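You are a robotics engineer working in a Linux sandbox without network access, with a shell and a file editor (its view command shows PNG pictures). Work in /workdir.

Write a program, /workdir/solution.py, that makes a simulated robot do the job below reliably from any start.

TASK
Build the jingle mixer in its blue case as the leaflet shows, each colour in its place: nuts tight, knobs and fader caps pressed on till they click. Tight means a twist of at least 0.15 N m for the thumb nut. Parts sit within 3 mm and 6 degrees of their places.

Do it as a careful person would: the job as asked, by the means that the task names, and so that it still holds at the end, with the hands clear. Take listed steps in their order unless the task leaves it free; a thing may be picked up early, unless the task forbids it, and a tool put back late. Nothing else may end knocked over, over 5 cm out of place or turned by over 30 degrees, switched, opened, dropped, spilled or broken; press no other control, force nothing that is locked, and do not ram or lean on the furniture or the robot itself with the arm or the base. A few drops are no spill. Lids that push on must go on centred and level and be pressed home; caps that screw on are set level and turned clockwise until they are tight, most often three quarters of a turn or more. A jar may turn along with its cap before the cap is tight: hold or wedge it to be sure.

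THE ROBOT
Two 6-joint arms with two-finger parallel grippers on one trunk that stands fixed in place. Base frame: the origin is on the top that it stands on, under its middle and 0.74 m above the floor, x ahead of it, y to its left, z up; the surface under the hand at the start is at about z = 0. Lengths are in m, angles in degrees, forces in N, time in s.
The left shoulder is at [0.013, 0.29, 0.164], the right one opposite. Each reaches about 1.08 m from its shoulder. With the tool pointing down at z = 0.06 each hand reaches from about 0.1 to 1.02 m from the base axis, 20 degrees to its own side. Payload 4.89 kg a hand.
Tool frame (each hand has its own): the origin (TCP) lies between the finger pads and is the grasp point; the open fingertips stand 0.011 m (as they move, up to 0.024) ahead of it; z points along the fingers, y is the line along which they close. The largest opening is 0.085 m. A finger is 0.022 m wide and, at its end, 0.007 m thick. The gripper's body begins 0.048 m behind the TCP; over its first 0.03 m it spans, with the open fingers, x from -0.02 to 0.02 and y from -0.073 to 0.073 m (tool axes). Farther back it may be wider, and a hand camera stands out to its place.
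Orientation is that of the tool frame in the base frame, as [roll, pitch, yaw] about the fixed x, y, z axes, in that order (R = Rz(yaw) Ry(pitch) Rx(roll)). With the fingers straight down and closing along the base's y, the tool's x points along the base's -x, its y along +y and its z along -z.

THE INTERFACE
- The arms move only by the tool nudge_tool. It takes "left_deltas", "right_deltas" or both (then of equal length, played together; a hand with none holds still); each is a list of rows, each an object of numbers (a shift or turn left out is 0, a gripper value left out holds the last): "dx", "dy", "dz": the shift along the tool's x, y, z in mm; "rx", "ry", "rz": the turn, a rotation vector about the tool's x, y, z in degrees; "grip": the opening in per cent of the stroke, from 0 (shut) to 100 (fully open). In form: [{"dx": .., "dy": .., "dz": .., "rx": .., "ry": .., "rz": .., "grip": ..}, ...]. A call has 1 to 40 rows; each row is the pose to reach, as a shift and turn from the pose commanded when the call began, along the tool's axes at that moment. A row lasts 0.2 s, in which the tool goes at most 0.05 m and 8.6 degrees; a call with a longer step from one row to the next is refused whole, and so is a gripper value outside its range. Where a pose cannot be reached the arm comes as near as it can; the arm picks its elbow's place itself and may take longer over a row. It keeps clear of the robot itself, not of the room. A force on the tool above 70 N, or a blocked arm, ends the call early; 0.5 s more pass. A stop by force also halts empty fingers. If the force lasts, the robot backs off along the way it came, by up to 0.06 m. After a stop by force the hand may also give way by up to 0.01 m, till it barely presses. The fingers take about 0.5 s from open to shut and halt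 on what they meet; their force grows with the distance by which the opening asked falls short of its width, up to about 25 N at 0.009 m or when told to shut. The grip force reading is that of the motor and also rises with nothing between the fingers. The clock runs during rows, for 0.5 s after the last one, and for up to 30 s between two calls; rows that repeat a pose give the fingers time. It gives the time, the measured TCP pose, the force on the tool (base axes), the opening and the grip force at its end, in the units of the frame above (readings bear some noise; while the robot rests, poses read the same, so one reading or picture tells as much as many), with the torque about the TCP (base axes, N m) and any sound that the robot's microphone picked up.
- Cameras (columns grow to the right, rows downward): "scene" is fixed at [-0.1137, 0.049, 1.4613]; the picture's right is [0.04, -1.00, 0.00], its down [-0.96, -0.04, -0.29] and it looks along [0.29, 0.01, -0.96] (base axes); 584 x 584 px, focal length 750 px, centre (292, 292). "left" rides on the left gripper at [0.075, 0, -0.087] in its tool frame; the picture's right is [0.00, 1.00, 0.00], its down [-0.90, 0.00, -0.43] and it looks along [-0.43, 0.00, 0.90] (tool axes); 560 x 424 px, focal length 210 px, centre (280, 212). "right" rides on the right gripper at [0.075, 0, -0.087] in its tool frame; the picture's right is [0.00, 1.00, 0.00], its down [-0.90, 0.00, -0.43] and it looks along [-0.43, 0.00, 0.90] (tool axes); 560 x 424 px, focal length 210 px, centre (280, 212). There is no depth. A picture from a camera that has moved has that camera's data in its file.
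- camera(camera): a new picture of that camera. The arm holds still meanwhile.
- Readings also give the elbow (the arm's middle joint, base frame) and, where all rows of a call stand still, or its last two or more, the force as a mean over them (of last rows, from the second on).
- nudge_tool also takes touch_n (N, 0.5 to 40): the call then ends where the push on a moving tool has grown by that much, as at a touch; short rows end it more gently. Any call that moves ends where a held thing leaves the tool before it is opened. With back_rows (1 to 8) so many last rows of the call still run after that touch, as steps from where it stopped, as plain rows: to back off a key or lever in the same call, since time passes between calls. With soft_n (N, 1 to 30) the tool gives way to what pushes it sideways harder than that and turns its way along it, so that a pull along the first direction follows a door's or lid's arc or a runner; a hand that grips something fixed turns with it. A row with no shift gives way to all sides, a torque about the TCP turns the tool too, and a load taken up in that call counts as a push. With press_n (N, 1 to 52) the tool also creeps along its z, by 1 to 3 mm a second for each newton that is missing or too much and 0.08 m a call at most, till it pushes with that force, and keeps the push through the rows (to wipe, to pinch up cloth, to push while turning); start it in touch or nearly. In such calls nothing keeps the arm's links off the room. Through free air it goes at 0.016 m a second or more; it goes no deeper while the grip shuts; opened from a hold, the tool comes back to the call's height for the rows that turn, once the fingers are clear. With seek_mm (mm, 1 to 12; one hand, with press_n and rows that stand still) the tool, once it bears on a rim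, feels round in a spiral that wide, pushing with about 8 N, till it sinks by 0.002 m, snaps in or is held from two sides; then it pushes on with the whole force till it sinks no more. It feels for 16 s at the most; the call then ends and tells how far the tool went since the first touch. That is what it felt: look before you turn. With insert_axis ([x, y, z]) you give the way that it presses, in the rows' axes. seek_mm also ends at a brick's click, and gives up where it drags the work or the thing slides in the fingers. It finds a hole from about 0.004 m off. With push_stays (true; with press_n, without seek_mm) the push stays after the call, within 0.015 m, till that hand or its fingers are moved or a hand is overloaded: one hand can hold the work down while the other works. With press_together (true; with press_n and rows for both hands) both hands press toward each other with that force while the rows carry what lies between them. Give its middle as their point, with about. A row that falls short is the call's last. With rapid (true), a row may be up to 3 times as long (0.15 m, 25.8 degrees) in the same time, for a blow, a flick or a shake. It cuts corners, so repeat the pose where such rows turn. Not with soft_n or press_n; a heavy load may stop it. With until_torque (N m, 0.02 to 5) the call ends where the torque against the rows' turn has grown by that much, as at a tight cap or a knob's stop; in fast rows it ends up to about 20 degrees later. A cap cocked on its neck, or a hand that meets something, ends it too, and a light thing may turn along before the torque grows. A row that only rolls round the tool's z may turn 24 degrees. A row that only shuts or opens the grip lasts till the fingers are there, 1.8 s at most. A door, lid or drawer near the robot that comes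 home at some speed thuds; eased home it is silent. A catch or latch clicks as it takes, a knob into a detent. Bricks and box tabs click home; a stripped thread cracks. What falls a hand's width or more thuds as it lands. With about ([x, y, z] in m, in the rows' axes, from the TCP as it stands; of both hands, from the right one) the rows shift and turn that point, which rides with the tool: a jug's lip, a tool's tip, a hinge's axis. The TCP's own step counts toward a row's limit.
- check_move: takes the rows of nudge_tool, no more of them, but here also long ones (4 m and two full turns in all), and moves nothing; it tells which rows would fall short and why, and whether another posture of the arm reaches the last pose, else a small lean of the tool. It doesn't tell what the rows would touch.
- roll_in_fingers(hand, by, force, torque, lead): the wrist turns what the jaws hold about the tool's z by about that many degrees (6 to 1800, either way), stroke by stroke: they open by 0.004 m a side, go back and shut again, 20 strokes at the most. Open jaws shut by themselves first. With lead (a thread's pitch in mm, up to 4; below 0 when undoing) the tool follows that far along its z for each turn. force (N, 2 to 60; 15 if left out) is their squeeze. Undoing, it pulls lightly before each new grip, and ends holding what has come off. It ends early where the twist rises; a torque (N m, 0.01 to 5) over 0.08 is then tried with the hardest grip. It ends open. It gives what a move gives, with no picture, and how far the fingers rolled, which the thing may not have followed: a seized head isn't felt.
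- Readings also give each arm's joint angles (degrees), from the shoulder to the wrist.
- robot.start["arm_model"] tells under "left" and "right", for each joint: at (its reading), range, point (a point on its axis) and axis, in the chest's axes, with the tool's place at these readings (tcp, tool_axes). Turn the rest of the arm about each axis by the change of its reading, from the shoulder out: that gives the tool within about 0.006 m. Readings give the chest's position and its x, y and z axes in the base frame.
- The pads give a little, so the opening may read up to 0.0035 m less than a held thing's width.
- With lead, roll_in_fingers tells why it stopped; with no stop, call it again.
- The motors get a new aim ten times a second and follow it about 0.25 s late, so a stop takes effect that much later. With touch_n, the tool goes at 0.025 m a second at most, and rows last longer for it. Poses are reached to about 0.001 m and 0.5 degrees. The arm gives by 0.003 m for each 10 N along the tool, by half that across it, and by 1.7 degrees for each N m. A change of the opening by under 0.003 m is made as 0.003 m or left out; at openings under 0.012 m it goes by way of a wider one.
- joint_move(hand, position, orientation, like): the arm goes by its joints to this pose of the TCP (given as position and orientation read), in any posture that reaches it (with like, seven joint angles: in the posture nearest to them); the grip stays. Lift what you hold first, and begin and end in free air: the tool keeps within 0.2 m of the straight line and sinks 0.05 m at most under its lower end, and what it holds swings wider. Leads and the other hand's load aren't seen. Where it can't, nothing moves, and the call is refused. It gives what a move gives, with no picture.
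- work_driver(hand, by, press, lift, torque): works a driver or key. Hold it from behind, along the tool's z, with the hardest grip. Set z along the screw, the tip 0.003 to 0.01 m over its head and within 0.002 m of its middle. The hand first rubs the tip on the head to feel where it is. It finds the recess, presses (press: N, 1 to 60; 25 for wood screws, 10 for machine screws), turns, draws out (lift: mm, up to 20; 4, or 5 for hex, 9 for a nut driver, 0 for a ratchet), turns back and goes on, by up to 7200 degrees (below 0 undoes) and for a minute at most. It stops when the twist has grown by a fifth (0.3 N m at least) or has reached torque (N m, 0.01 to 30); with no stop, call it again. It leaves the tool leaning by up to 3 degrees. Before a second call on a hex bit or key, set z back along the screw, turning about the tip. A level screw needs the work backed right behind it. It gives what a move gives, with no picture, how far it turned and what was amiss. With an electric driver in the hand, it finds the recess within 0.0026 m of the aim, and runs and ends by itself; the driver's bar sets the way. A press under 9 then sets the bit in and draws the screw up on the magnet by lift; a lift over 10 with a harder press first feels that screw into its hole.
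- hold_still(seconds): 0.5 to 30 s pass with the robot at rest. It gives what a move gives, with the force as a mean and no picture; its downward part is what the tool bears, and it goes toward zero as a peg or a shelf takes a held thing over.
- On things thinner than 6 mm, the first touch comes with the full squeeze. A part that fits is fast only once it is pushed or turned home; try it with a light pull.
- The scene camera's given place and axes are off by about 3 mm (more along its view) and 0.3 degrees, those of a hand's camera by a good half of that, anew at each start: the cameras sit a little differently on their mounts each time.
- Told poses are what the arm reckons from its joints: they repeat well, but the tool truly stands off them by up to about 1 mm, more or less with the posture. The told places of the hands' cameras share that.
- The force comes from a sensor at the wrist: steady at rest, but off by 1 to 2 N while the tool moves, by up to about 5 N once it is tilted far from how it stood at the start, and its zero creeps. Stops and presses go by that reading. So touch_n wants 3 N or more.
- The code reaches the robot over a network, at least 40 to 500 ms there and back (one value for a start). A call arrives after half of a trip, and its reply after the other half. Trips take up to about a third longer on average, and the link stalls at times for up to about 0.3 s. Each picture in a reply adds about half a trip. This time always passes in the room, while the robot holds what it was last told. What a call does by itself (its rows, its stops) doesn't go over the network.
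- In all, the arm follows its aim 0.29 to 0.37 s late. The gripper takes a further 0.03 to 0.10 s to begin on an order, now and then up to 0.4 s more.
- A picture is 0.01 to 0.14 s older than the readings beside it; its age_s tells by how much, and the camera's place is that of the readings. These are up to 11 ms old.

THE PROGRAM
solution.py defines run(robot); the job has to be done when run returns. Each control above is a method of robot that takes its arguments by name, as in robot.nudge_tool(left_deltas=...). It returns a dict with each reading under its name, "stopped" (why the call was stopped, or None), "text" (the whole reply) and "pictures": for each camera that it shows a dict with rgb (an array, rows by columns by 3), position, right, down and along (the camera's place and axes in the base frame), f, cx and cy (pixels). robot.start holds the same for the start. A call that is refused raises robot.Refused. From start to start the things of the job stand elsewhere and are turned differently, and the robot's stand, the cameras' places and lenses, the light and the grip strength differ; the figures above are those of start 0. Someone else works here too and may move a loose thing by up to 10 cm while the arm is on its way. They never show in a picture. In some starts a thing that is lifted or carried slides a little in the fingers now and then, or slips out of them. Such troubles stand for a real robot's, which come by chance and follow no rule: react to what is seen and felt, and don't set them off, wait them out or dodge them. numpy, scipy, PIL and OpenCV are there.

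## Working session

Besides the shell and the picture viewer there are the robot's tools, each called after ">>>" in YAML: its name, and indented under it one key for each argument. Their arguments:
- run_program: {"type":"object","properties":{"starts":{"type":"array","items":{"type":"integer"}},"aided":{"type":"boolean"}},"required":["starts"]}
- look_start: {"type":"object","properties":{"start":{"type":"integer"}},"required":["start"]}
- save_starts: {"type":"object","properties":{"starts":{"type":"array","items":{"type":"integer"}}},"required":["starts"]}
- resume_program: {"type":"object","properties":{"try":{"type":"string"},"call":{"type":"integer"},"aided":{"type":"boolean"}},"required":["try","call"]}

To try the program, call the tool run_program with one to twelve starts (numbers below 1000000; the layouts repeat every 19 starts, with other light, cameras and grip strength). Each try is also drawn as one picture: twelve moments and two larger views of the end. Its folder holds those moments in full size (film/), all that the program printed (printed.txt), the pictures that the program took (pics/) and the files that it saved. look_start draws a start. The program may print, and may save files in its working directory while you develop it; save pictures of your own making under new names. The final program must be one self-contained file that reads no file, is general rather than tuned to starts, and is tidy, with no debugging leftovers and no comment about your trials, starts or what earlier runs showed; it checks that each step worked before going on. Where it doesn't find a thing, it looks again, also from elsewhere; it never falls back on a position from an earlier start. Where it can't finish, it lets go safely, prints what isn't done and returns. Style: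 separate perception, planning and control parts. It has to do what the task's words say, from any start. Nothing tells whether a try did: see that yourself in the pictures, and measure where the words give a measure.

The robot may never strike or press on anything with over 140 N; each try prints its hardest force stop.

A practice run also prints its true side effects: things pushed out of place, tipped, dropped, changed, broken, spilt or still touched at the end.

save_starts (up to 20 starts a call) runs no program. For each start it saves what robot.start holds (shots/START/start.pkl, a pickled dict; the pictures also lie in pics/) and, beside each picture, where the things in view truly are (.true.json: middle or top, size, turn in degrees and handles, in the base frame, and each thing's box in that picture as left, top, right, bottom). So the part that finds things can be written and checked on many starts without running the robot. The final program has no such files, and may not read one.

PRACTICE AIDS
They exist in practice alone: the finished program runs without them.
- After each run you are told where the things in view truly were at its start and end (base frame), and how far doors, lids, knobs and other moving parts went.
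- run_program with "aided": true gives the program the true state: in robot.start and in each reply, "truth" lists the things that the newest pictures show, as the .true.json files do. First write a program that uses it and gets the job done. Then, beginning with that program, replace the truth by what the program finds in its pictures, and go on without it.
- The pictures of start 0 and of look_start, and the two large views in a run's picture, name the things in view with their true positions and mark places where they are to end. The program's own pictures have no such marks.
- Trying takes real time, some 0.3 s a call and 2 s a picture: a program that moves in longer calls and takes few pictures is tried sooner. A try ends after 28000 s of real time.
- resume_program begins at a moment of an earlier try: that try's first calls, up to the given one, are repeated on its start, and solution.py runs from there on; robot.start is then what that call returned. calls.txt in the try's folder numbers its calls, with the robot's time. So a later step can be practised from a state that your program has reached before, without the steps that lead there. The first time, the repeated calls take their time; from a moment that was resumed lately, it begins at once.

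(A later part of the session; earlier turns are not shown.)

```bash
cd /workdir && ls runs/042_start152/pics | grep png | tr '\n' ' '; echo; grep camera runs/042_start152/calls.txt | awk '{printf "%s@%s ", $1, $2}'; cat tmp/ends.py; ls tmp
```

```text
000_left.png 000_right.png 000_scene.png 009_right.png 011_right.png 014_right.png 016_right.png 018_right.png 021_right.png 024_right.png 026_right.png 030_right.png 033_right.png 037_right.png 042_left.png 044_left.png 047_left.png 049_left.png 051_left.png 054_left.png 057_left.png 058_right.png 060_left.png 064_left.png 070_left.png 072_right.png 075_left.png 077_left.png 081_left.png 085_left.png 092_right.png 095_right.png 104_right.png 111_right.png 114_right.png 123_right.png 130_right.png 133_right.png 142_right.png 149_right.png 154_right.png 162_right.png 169_right.png 177_left.png 178_right.png 180_left.png 183_left.png 190_left.png 194_right.png 196_left.png 198_left.png 201_left.png 207_left.png 213_right.png 216_right.png 227_right.png 230_right.png 237_right.png 266_right.png 269_right.png 277_right.png 305_right.png 308_right.png 315_right.png 344_right.png 347_right.png 350_right.png 353_right.png 364_right.png 367_right.png 370_right.png 373_right.png 376_right.png 380_right.png 383_right.png 389_right.png 392_right.png 398_right.png 401_right.png 405_right.png 408_right.png 411_right.png 414_right.png 417_right.png 420_right.png 423_right.png 429_right.png 433_right.png 439_right.png 442_right.png 445_right.png 448_right.png 451_right.png 454_right.png 457_right.png 461_right.png 464_right.png 470_right.png 473_right.png 476_right.png 479_right.png 482_right.png 485_right.png 488_right.png 492_right.png 498_right.png 501_right.png 514_right.png 524_right.png 527_right.png 536_right.png 539_right.png 553_right.png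 566_right.png 579_right.png 607_right.png 610_right.png 613_right.png 616_right.png 627_right.png 
7@13.1 9@14.9 11@17.6 13@20.3 15@22.6 17@26.2 19@30.3 21@33.7 24@36.1 27@39.4 30@44.1 34@54.9 36@57.0 38@59.6 40@62.3 42@64.6 44@68.2 46@72.1 47@72.4 49@75.3 52@78.2 57@85.8 59@87.8 61@91.7 63@93.4 66@99.3 70@103.8 75@114.0 78@117.9 85@128.5 91@137.0 94@141.5 101@151.4 107@159.7 110@164.0 118@176.7 124@185.4 128@192.6 135@202.7 142@212.8 148@226.7 149@227.1 151@230.4 154@235.0 160@244.4 163@253.2 165@257.6 167@259.3 170@263.7 175@273.1 180@283.4 183@287.3 193@301.1 196@305.7 203@314.4 228@389.6 231@394.5 238@403.1 263@477.8 266@481.1 273@490.1 299@570.3 302@573.9 305@577.3 308@581.4 318@596.9 321@601.5 324@604.9 327@609.5 330@613.8 333@618.8 336@623.0 342@627.2 345@633.0 351@638.9 354@643.2 357@648.4 360@652.7 363@656.0 366@660.6 369@665.0 372@669.9 375@674.1 381@678.5 384@684.5 390@690.4 393@694.8 396@699.6 399@703.9 402@707.2 405@711.9 408@716.4 411@721.4 414@725.7 420@729.9 423@734.7 426@739.8 429@743.1 432@747.7 435@752.0 438@757.0 441@761.2 447@765.4 450@770.9 463@792.7 472@809.0 475@813.8 484@830.0 487@835.0 500@854.6 513@881.0 526@890.0 552@968.1 555@972.7 558@976.0 561@979.7 571@991.5 import cv2,glob,sys,numpy as np
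I=[]
for d in sorted(glob.glob(f'/workdir/runs/{sys.argv[1]}_*')):
    f=sorted(glob.glob(d+'/pics/*right.png'))[-1]; im=cv2.imread(f)[:300,80:480][::-1,::-1].copy()
    cv2.putText(im,d.split('start')[-1],(3,20),0,0.7,(255,0,255),2); I.append(im)
while len(I)%4: I.append(I[0]*0)
cv2.imwrite('/workdir/tmp/a.png',np.vstack([np.hstack(I[i:i+4]) for i in range(0,len(I),4)]))
I0.pkl
I1.pkl
W.pkl
_all.py
a.png
b.png
ba1.py
ba2.py
big.py
chk.py
cut.py
data.py
e1.py
e10.py
e2.py
e3.py
e4.py
e5.py
e6.py
e7.py
e8.py
e9.py
ends.py
grid.py
held.pkl
hist.py
l.txt
leaf.pkl
m0.png
m1.png
m2.png
m3.png
mont.py
o.py
ov.py
parts.pkl
t1.py
t10.py
t11.py
t12.py
t13.py
t14.py
t15.py
t16.py
t17.py
t18.py
t19.py
t2.py
t20.py
t3.py
t30.py
t31.py
t32.py
t33.py
t34.py
t35.py
t36.py
t37.py
t38.py
t39.py
t4.py
t40.py
t41.py
t42.py
t43.py
t44.py
t45.py
t46.py
t47.py
t5.py
t50.py
t51.py
t52.py
t53.py
t54.py
t55.py
t56.py
t57.py
t58.py
t59.py
t6.py
t7.py
t8.py
t9.py
tr.py
up.pkl
```

View /workdir/tmp/a.png

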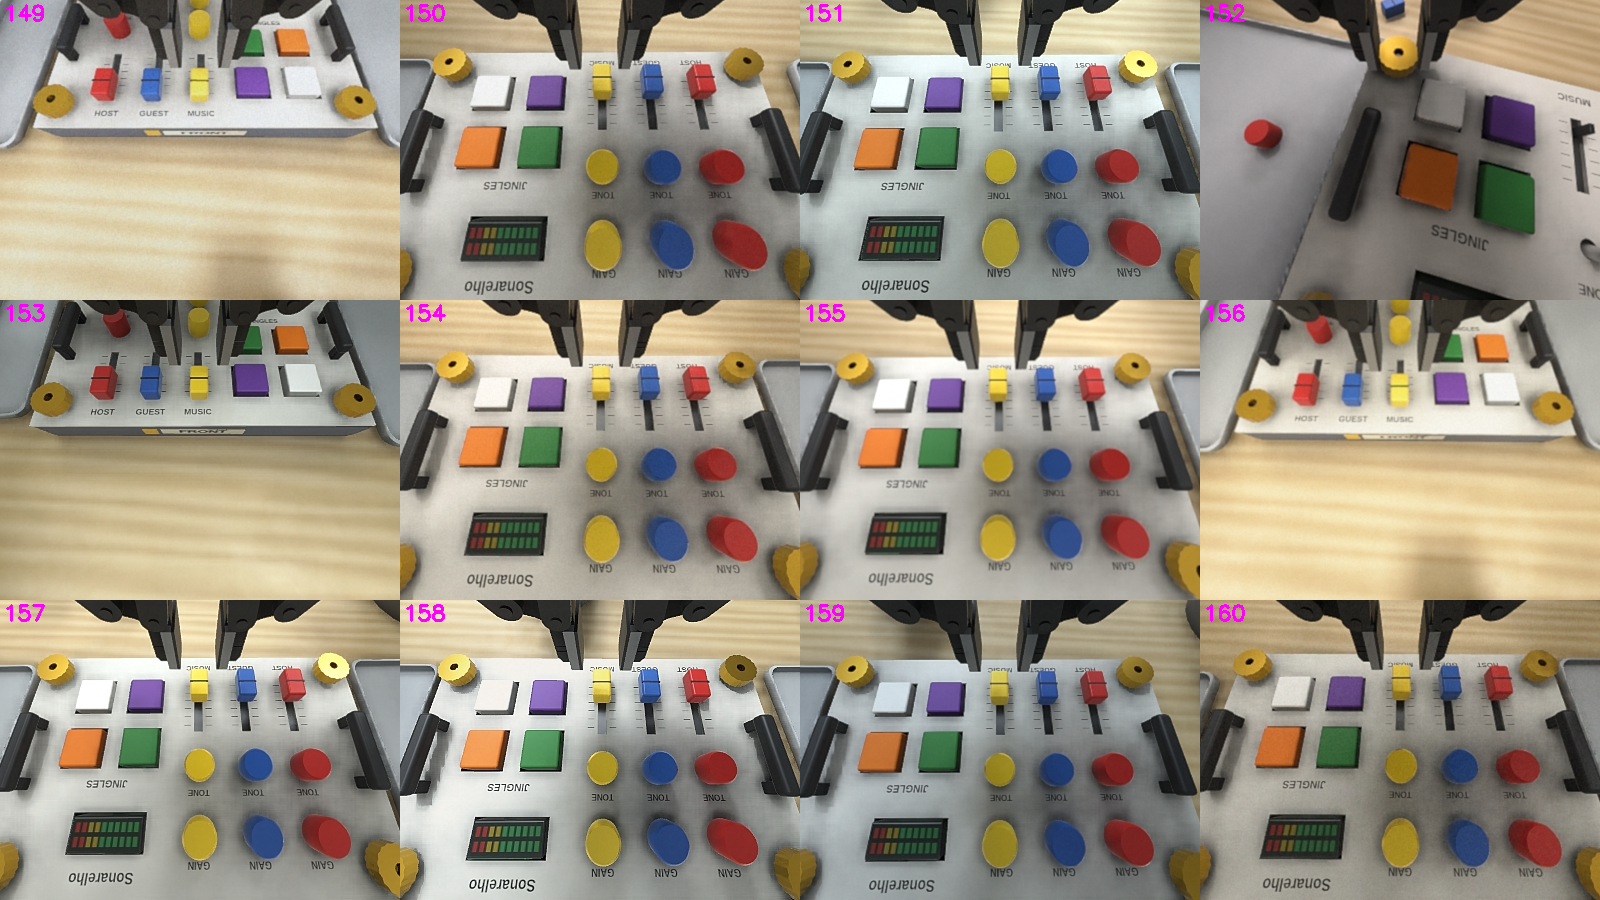

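```bash
cd /workdir && cat > tmp/seq.py <<'E'
import cv2,sys,numpy as np
d=sys.argv[1]; I=[]
for n in sys.argv[2:]:
    im=cv2.imread(f'/workdir/runs/{d}/pics/{n}.png'); im=cv2.resize(im,(480,363),interpolation=cv2.INTER_AREA)
    cv2.putText(im,n,(3,20),0,0.7,(255,0,255),2); I.append(im)
while len(I)%4: I.append(I[0]*0)
cv2.imwrite('/workdir/tmp/b.png',np.vstack([np.hstack(I[i:i+4]) for i in range(0,len(I),4)]))
E
python tmp/seq.py 042_start152 347_right 353_right 364_right 367_right 370_right 501_right 514_right 527_right 539_right 553_right 566_right 579_right 607_right 610_right 616_right 627_right; sed -n '450,576p' runs/042_start152/calls.txt | awk '{printf "%s@%s:%s ", $1,$2,substr($4,1,3)}'
```

```text
450@770.9:cam 451@773.2:che 452@775.3:nud 453@776.6:nud 454@777.9:nud 455@779.1:nud 456@779.6:che 457@783.3:nud 458@786.6:nud 459@787.9:nud 460@789.8:nud 461@789.9:che 462@792.6:nud 463@792.7:cam 464@794.0:che 465@798.9:nud 466@800.2:nud 467@801.2:nud 468@802.9:nud 469@805.0:nud 470@805.2:che 471@808.9:nud 472@809.0:cam 473@810.8:che 474@813.7:nud 475@813.8:cam 476@815.0:che 477@819.9:nud 478@821.2:nud 479@822.3:nud 480@824.0:nud 481@826.1:nud 482@826.2:che 483@829.9:nud 484@830.0:cam 485@832.0:che 486@834.9:nud 487@835.0:cam 488@836.4:che 489@838.5:nud 490@839.7:nud 491@841.0:nud 492@842.4:nud 493@842.8:che 494@845.6:nud 495@848.8:nud 496@850.3:nud 497@852.2:nud 498@852.4:che 499@854.4:nud 500@854.6:cam 501@855.9:che 502@860.8:nud 503@862.1:nud 504@863.4:nud 505@864.7:nud 506@865.1:che 507@870.4:nud 508@873.5:nud 509@874.8:nud 510@876.9:nud 511@877.2:che 512@880.9:nud 513@881.0:cam 514@881.9:che 515@883.1:nud 516@884.4:nud 517@885.7:nud 518@886.0:che 519@886.1:che 520@886.2:che 521@886.4:che 522@886.5:che 523@886.6:che 524@886.8:che 525@889.9:nud 526@890.0:cam 527@891.3:nud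 528@893.4:nud 529@895.1:nud 530@896.9:nud 531@899.4:nud 532@904.5:nud 533@908.0:nud 534@912.7:nud 535@916.2:nud 536@921.3:nud 537@924.8:nud 538@929.5:nud 539@933.0:nud 540@938.5:nud 541@942.0:nud 542@946.6:nud 543@950.1:nud 544@955.3:nud 545@958.4:nud 546@961.5:nud 547@962.8:nud 548@964.3:nud 549@965.5:nud 550@965.7:che 551@968.0:nud 552@968.1:cam 553@969.9:che 554@972.6:nud 555@972.7:cam 556@973.8:che 557@975.9:nud 558@976.0:cam 559@977.1:che 560@979.6:nud 561@979.7:cam 562@980.6:che 563@981.9:nud 564@983.2:nud 565@984.7:nud 566@984.9:che 567@985.0:che 568@985.2:che 569@985.3:che 570@991.4:nud 571@991.5:cam 572@992.0:che 573@994.4:nud 574@995.6:nud 575@996.7:nud 576@998.6:nud 
```

View /workdir/tmp/b.png

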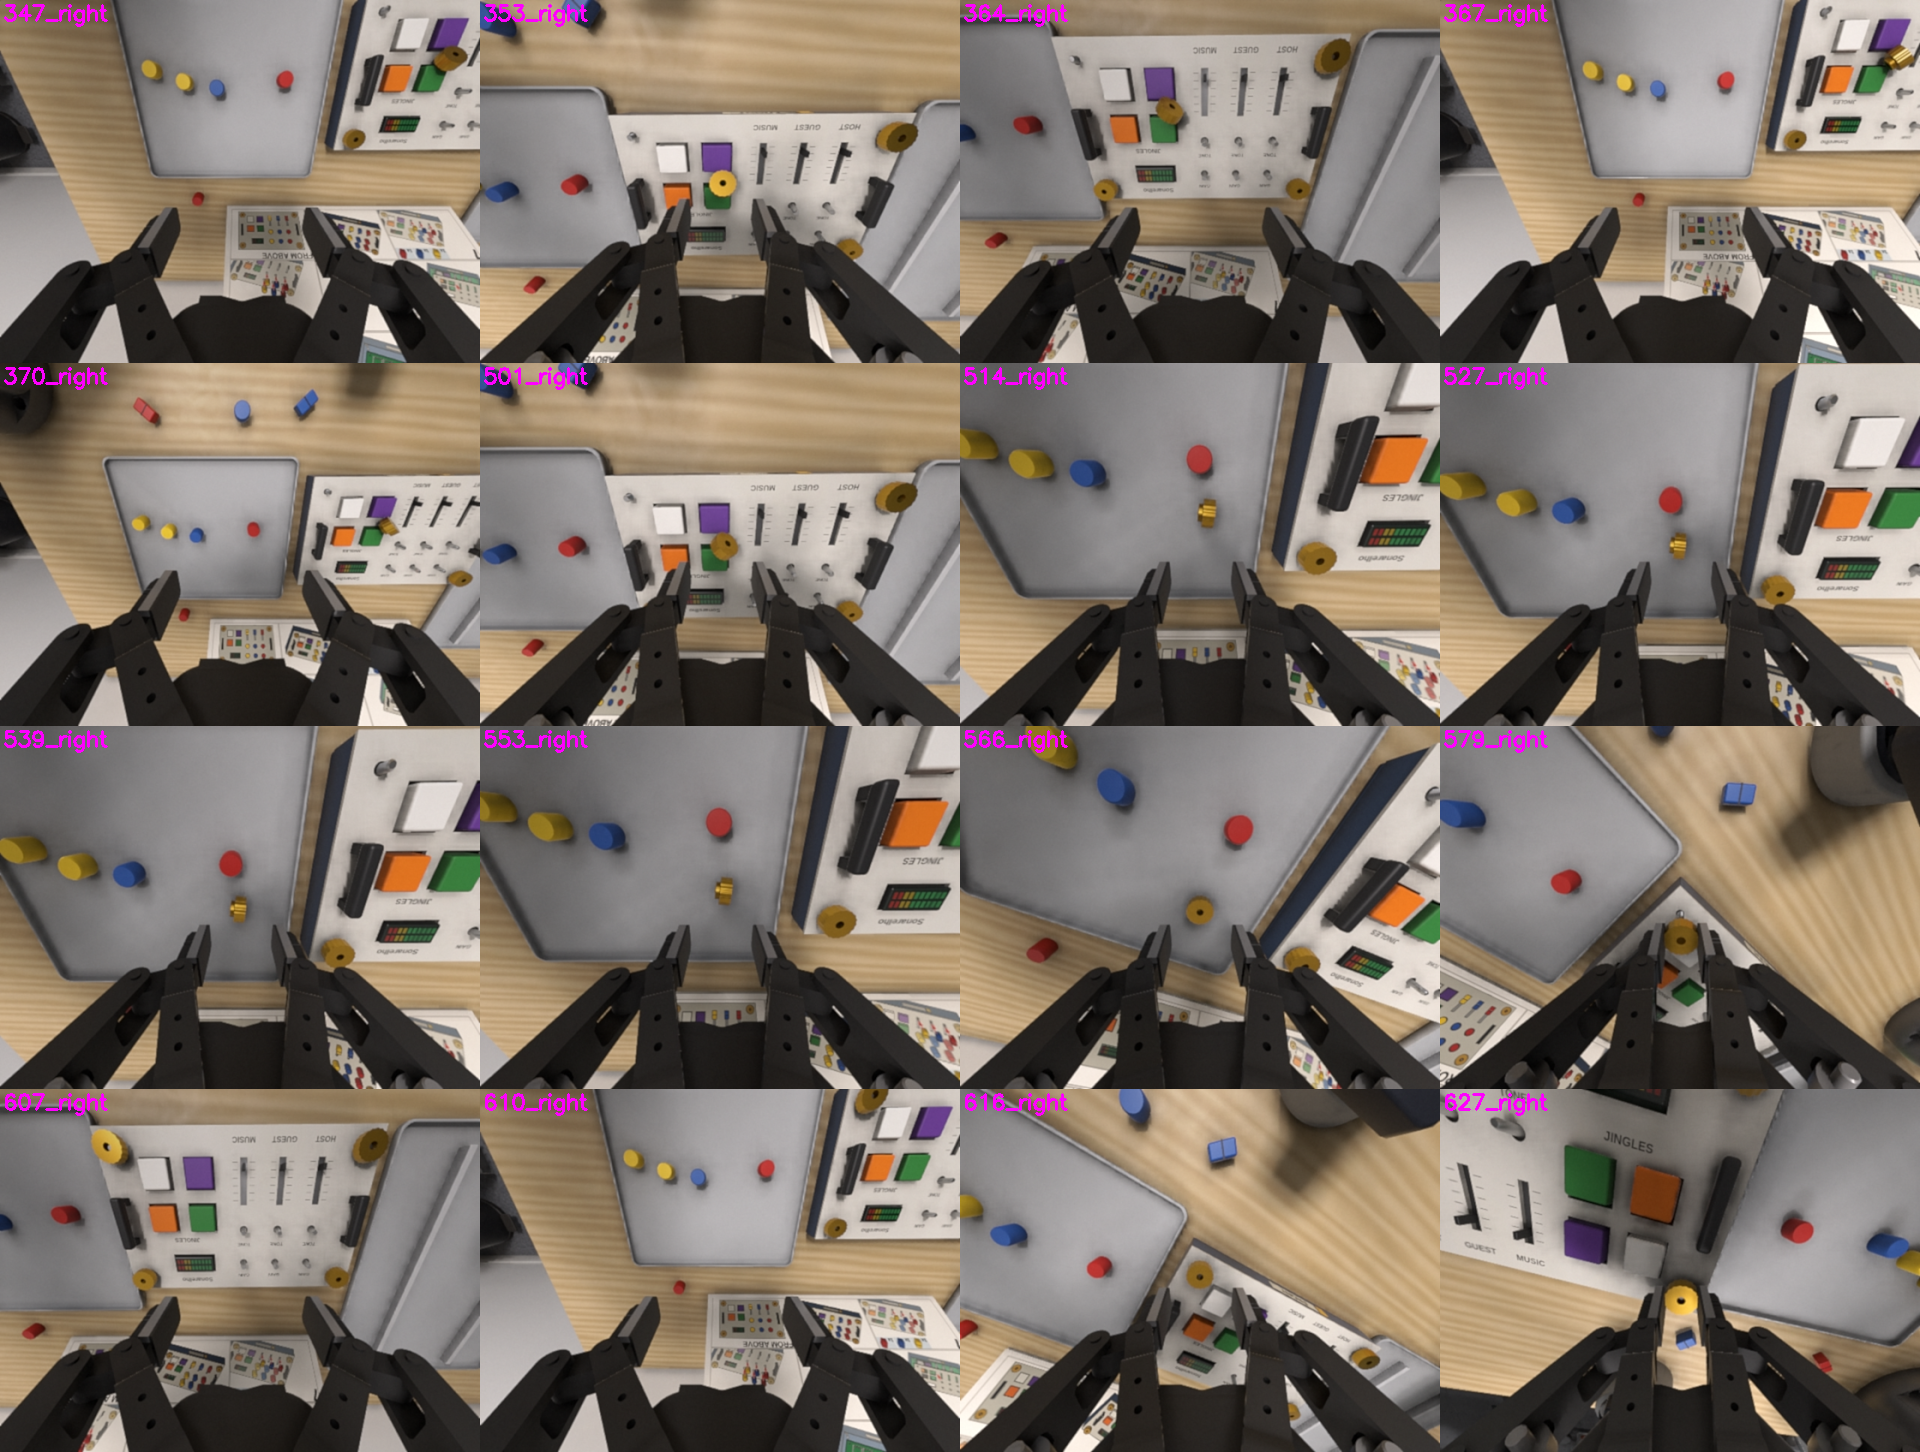

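```bash
cd /workdir && cat dev/p2b_parts.py
```

```text
# ======================================================================================
# Perception: the small parts
# ======================================================================================

PAINT = {"red": (200, 55, 52), "orange": (230, 125, 48), "ochre": (170, 130, 45), "yellow": (225, 190, 55),
         "green": (62, 130, 68), "blue": (62, 100, 180), "purple": (100, 62, 138), "white": (225, 225, 222)}
WARM = ("orange", "ochre", "yellow")
HUES = {("red",): (-18, 13), WARM: (13, 75), ("green",): (95, 160), ("blue",): (205, 240), ("purple",): (250, 295)}


def oblong(width, length):
    return np.array([(1, 1), (-1, 1), (-1, -1), (1, -1)]) * (width / 2, length / 2)


def disc(radius, corners=24):
    angles = np.arange(corners) * 2 * np.pi / corners
    return radius * np.stack([np.cos(angles), np.sin(angles)], 1)


@dataclass(eq=False)
class Kind:
    """A kind of small part, as prisms (outline, foot, top) round the middle of its foot.

    It looks the same after a turn by `symmetry`, or after any turn if that is 0. `holes` are the heights of
    the ends that have a hole, and `falls` the turns that lay it on a side."""
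    name: str
    size: tuple
    prisms: list
    symmetry: float
    colours: tuple
    holes: tuple = (0,)
    falls: tuple = ((0, 90, 0),)

    @property
    def height(self):
        return self.size[2]

    @property
    def corners(self):
        return [np.array([(*corner, z) for corner in outline for z in (foot, top)])
                for outline, foot, top in self.prisms]

    @property
    def span(self):
        return np.ptp(np.vstack(self.corners), axis=0)

    def toppled_poses(self):
        """The other ways in which it can lie on the plane z = 0."""
        for turn in ((0, 180, 0), *self.falls, *np.negative(self.falls)):
            pose = Pose((0, 0, 0), rotation(turn)) @ Pose((0, 0, -self.height / 2))
            yield pose.raised(-pose(np.vstack(self.corners))[:, 2].min())


PAD = Kind("pad", (26, 26, 22), [(oblong(25.6, 25.6), 0, 21.8), (oblong(32, 32), 0, 2)], 90,
           ("green", "orange", "purple", "white"), holes=(), falls=((0, 98, 0),))
NUT = Kind("thumb nut", (24.5, 24.5, 14), [(disc(12.3), 5, 14), (disc(6.8, 12), 0, 5)], 0, ("ochre",), holes=(0, 14))
KNOB = Kind("knob", (20, 20, 19), [(disc(9.8), 0.5, 18.7)], 0, ("red", "blue", "yellow"))
CAP = Kind("fader cap", (14, 24, 16), [(oblong(13.5, 23.3), 0.5, 15.7)], 180, ("red", "blue", "yellow"),
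           falls=((0, 90, 0), (90, 0, 0)))
KINDS = (PAD, NUT, KNOB, CAP)
LEAST_QUALITY = 0.66


@dataclass(eq=False)
class Part:
    """A small part that was seen, and how well its outline matched."""
    kind: Kind
    colour: str
    pose: Pose
    quality: float = 1.0

    @property
    def middle(self):
        return self.pose((0, 0, self.kind.height / 2))

    @property
    def toppled(self):
        """By how many quarter turns it has fallen over."""
        return round(self.pose.tilt / 90)

    @property
    def credit(self):
        """Its quality, less an allowance for a toppled part being unlikely."""
        return self.quality - 0.1 * bool(self.toppled)

    @property
    def block(self):
        """The room that it takes up, whichever way up it lies."""
        R = self.pose.R
        x, y, _ = R[:, 0] if abs(R[2, 0]) < 0.7 else R[:, 1]
        axes = turn_z(math.degrees(math.atan2(y, x)))
        size = abs(axes.T @ R).round() @ np.maximum(self.kind.size, bool(self.toppled) * self.kind.span)
        is_round = not self.kind.symmetry and self.toppled != 1
        return Block(Pose(self.middle - size[2] / 2 * UP, axes), tuple(size), is_round)

    def placed(self, frame):
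        return replace(self, pose=frame @ self.pose)


def tint(colours):
    """Colours freed of their brightness."""
    return unit(np.asarray(colours, float) + 8)


class Outline(Edges):
    """The silhouette of a part: where its own tint ends."""
    swell = 1.1

    def __init__(self, kind):
        self.kind = kind
        samples = []
        for index, (outline, foot, top) in enumerate(kind.prisms):
            corners = np.c_[outline, np.zeros(len(outline))]
            sides = np.roll(corners, -1, 0) - corners
            walls = unit(np.cross(sides, UP))
            for corner, side, wall, before in zip(corners, sides, walls, np.roll(walls, 1, 0)):
                for start, span, face in ((top, side, UP), (foot, side, -UP), (foot, (top - foot) * UP, before)):
                    count = round(norm(span * (1, 1, 0.6)) / 2.6)
                    samples += [(corner + start * UP + (k + 1) / (count + 1) * span, unit(span), wall, face, index)
                                for k in range(count)]
        points, along, self.wall, self.face, self.prism = map(np.array, zip(*samples))
        super().__init__(points, along, self.wall + self.face, LUMA)

    def seen_from(self, eye):
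        sight = eye - self.points
        seen = ((sight * self.wall).sum(1) > 0) != ((sight * self.face).sum(1) > 0)
        if len(self.kind.prisms) > 1:
            for index, corners in enumerate(self.kind.corners):
                bounds = (np.array([corners.min(0), corners.max(0)])[:, None] - self.points) / (sight + 1e-9)
                seen &= (self.prism == index) | (bounds.min(0).max(1) > bounds.max(0).min(1))
        return seen

    def profiles(self, colours, samples):
        tints = tint(colours)
        return -255 * norm(tints - (np.median(tints[:, 0], 0) if len(tints) else 0))


def white_top_edges():
    """A white pad has the tray's tint, but its top is brighter than its sides and than what is behind it."""
    edges = Edges.rectangle((0, 0), (25.5, 25.5), PAD.height - 0.3, (0.2, 0.3, 0.5), pitch=2.6)
    edges.swell = 1.2
    return edges


OUTLINES = {kind: Outline(kind) for kind in KINDS}
WHITE_TOP = white_top_edges()


def hue_saturation_value(colours):
    hsv = cv2.cvtColor(np.float32(colours).reshape(-1, 1, 3) / 255, cv2.COLOR_RGB2HSV).reshape(np.shape(colours))
    return (hsv[..., 0] + 40) % 360 - 40, hsv[..., 1], hsv[..., 2]


def colour_blobs(view):
    """Patches of the parts' colours: the colours that each may be, and its outline."""
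    hue, saturation, value = hue_saturation_value(cv2.GaussianBlur(view.rgb, (0, 0), 0.7))
    lit = view.free & (value > 0.13)
    wood = lit & (hue > 25) & (hue < 55) & (saturation > 0.2) & (saturation < 0.5)
    wood_hue, wood_saturation = np.median([hue[wood], saturation[wood]], 1) if wood.sum() > 3000 else (38, 0.35)
    unlike_wood = (saturation - wood_saturation) / 0.2 + (abs(hue - wood_hue) / 13) ** 2
    for colours, least in [(colours, 1) for colours in HUES] + [(WARM, 1.6)]:
        low, high = HUES[colours]
        mask = lit & (unlike_wood > least) & (hue >= low) & (hue < high) & (saturation > 0.3)
        mask = cv2.morphologyEx(mask.astype(np.uint8), cv2.MORPH_OPEN, np.ones((3, 3)))
        mask = cv2.morphologyEx(mask, cv2.MORPH_CLOSE, np.ones((3, 3)))
        for contour in cv2.findContours(mask, cv2.RETR_EXTERNAL, cv2.CHAIN_APPROX_NONE)[0]:
            if 30 < cv2.contourArea(contour) < 12000:
                yield colours, contour[:, 0]


def silhouette(view, kind, pose):
    return cv2.convexHull(view.project(pose(np.vstack(kind.corners))).astype(np.float32))


def centroid(polygon):
    moments = cv2.moments(polygon)
    return np.array([moments["m10"], moments["m01"]]) / max(moments["m00"], 1e-9)


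def overlay(view, kind, pose, hull):
    """Slides the pose till the part's silhouette lies on the hull; gives the overlap and that pose."""
    z = pose((0, 0, kind.height / 2))[2]
    pose = pose.shifted(view.at_height(centroid(hull), z) - view.at_height(centroid(silhouette(view, kind, pose)), z))
    shape = silhouette(view, kind, pose)
    shared = cv2.intersectConvexConvex(shape, hull)[0]
    return shared / (cv2.contourArea(shape) + cv2.contourArea(hull) - shared), pose


def ring(radius, z, count=8):
    return np.c_[disc(radius, count), np.full(count, z)]


def shades(view, points):
    return view.colours(view.project(points)).max(-1)


def has_hole(view, face):
    """Whether the middle of a face is darker than all that lies round it."""
    inner, outer = (shades(view, face(ring(radius, 0, 24))) for radius in (1.2, 5.3))
    return np.median(inner) < 0.85 * outer.min()


def has_line(view, face):
    """Whether a dark line crosses the middle of a face, as on top of a fader cap."""
    patch = shades(view, plane_grid(face, 5, 5, 0.5))
    return any(profile[6:15].min() < 0.93 * min(profile[:4].mean(), profile[-4:].mean())
               for profile in (patch[2:-2].mean(0), patch[:, 2:-2].mean(1)))


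def has_collar(view, face):
    """Whether a step runs round the middle of a face, as under a thumb nut."""
    rings = shades(view, face([ring(radius, 0, 24) for radius in range(5, 11)]))
    return np.median(rings.min(0) / (rings.max(0) + 1e-3)) < 0.91


def looks_down_on(view, point):
    return unit(view.pose.p - point)[2] > 0.65


def has_marks(view, part):
    """Whether the part's upper face looks as it should, for the way up that it lies."""
    kind, block = part.kind, part.block
    top = block.pose.raised(block.size[2])
    if has_hole(view, top) != ((kind.height, None, 0)[part.toppled] in kind.holes):
        return False
    if kind is CAP and looks_down_on(view, top.p):
        return has_line(view, top) != (part.toppled == 1)
    if kind is NUT and looks_down_on(view, top.p):
        return has_collar(view, top) == (part.toppled > 0)
    return True


def has_colour(view, part):
    top = part.middle + ring(5, abs(part.pose.R[2, 2]) * part.kind.height / 2)
    hue, saturation, value = hue_saturation_value(np.median(view.colours(view.project(top)), 0))
    if part.colour == "white":
        return saturation < 0.22 and value > 0.45
    low, high = next(span for colours, span in HUES.items() if part.colour in colours)
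    return low <= hue < high and saturation > 0.3


def fit_part(view, kind, colour, pose):
    freedom = FLAT[:2] if Part(kind, colour, pose).block.is_round else FLAT
    models = [OUTLINES[kind]] + [WHITE_TOP] * (colour == "white")
    fit = max((fit_edges([view], edges, pose, freedom, (3, 2, 1.5)) for edges in models), key=lambda fit: fit.share)
    part = Part(kind, colour, fit.pose, fit.share * min(fit.count / 14, 1))
    if not (has_colour(view, part) and has_marks(view, part)):
        part.quality *= 0.6
    return part


def explain_blob(view, colours, hull, foot, toppled):
    """The parts, either upright or toppled, that a patch of colour could be."""
    for kind in KINDS:
        x, y, _ = view.at_height(centroid(hull), foot + kind.height / 2)
        for colour, lie in itertools.product(set(colours) & set(kind.colours),
                                             kind.toppled_poses() if toppled else [Pose((0, 0, 0))]):
            yaws = range(0, 180 if abs(lie.R[2, 2]) < 0.5 else kind.symmetry or 1, 10)
            overlap, pose = max((overlay(view, kind, Pose.flat(x, y, foot, yaw) @ lie, hull) for yaw in yaws),
                                key=lambda pair: pair[0])
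            if overlap > (0.7 if toppled else 0.55):
                part = fit_part(view, kind, colour, pose)
                part.quality *= overlap if part.toppled == 1 else min(overlap + 0.15, 1)
                yield part


def coloured_parts(view, support):
    """The parts that are not white. support(point) is the height on which a part stands there, or None."""
    for colours, contour in colour_blobs(view):
        hull = cv2.convexHull((contour[:, None] + oblong(0.8, 0.8)).reshape(-1, 2).astype(np.float32))
        spot = view.at_height(centroid(hull), 12)
        if support(spot) is None:
            continue
        guesses = list(explain_blob(view, colours, hull, support(spot), toppled=False))
        if looks_down_on(view, spot) and all(part.quality < 0.8 for part in guesses):
            guesses += explain_blob(view, colours, hull, support(spot), toppled=True)
        if guesses:
            yield max(guesses, key=lambda part: (part.quality > LEAST_QUALITY, part.credit))


def white_pads(view, support, pitch=1.6):
    """Colourless squares of a pad's size that are brighter than what lies on each of their sides."""
    guesses = []
    half = round(PAD.size[0] / 2 / pitch)
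    for yaw in range(0, 90, 15):
        grid = plane_grid(Pose.flat(*view.at_height(view.middle - (0, 70), PAD.height + 2), yaw), 256, 256, pitch)
        image, shown = view.resample(grid)
        pale = cv2.GaussianBlur(image[..., 2], (0, 0), 1.0)
        sides = []
        for axis, window in enumerate(((13, 3), (3, 13))):
            slope = np.gradient(pale, axis=axis)
            slope = cv2.blur(shown * slope / (abs(slope) + 2), window)
            sides += [np.roll(sign * slope, sign * half, axis) for sign in (-1, 1)]
        score = (np.min(sides, 0) + np.mean(sides, 0)) * (hue_saturation_value(image)[1] < 0.22)
        peaks = (score == cv2.dilate(score, np.ones((15, 15)))) & (score > 0.5)
        guesses += [(value, Pose.flat(*spot, yaw)) for value, spot in zip(score[peaks], grid[peaks])
                    if support(spot) is not None]
    for guess in distinct_best(guesses, 3):
        foot = support(guess.p)
        x, y, _ = view.at_height(view.project(guess.p), foot + PAD.height)
        yield fit_part(view, PAD, "white", Pose.flat(x, y, foot, guess.yaw))


def spot_parts(view, support, known=()):
    """The parts in a view. Those known from before are also looked for right where they were."""
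    found = [*coloured_parts(view, support), *sorted(white_pads(view, support), key=lambda part: part.quality)[-1:]]
    found += [fit_part(view, part.kind, part.colour, part.pose) for part in known]
    parts = []
    for part in sorted(found, key=lambda part: -part.credit):
        if part.quality > LEAST_QUALITY and all(norm(part.middle - other.middle) > 12 for other in parts):
            parts.append(part)
    return parts


def held_shift(view, part):
    """How far a held part seems shifted along the hand's x. View and part are in the hand's axes."""
    edges = OUTLINES[part.kind]
    seen = edges.seen_from(part.pose.inverse()(view.pose.p)) | (edges.points[:, 2] > part.kind.height - 1)
    points = part.pose(edges.points[seen & (abs(edges.along @ part.pose.R[1]) > 0.7)])
    points = points[abs(points[:, 1]) < part.kind.size[0] / 2 - 2.5]
    shifts = np.arange(-9, 9.1, 0.2)
    colours = view.colours(view.project(points + shifts[:, None, None] * (1, 0, 0)))
    steps, shifts = norm(colours[6:] - colours[:-6]), shifts[3:-3]
    return shifts[((steps / (steps + 20)).mean(1) - 0.01 * abs(shifts)).argmax()]


def colour_costs(colours, names):
    return norm(tint(colours)[:, None] - tint([PAINT[name] for name in names]))


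def read_plan(view, leaflet):
    """The colours that the leaflet's plan gives to the frames, shafts and levers, or None."""
    def colour_at(place):
        pixels = view.project(leaflet(on_plan(ring(4, 0) * (0.7, 1.3, 1) + (*place, 0))))
        return np.median(view.colours(pixels), 0) if view.shows(pixels).all() else np.zeros(3)

    grey = np.mean([colour_at(place) for place in ((18, 28), (61, -72), (97, 30), (-100, -35))], 0)
    plan = {}
    for kind, places in ((PAD, FRAMES), (KNOB, SHAFTS), (CAP, LEVERS)):
        names = kind.colours * (len(places) // len(kind.colours))
        costs = colour_costs([colour_at(place) * (170, 168, 158) / (grey + 1) for place in places], names)
        rows, columns = linear_sum_assignment(costs)
        regret = costs[:, columns] - costs[rows, columns][:, None]
        if any(names[columns[i]] != names[columns[j]] and regret[i, j] + regret[j, i] < 0.1
               for i, j in itertools.combinations(rows, 2)):
            return None
        plan[kind] = [names[column] for column in columns]
    return plan
```

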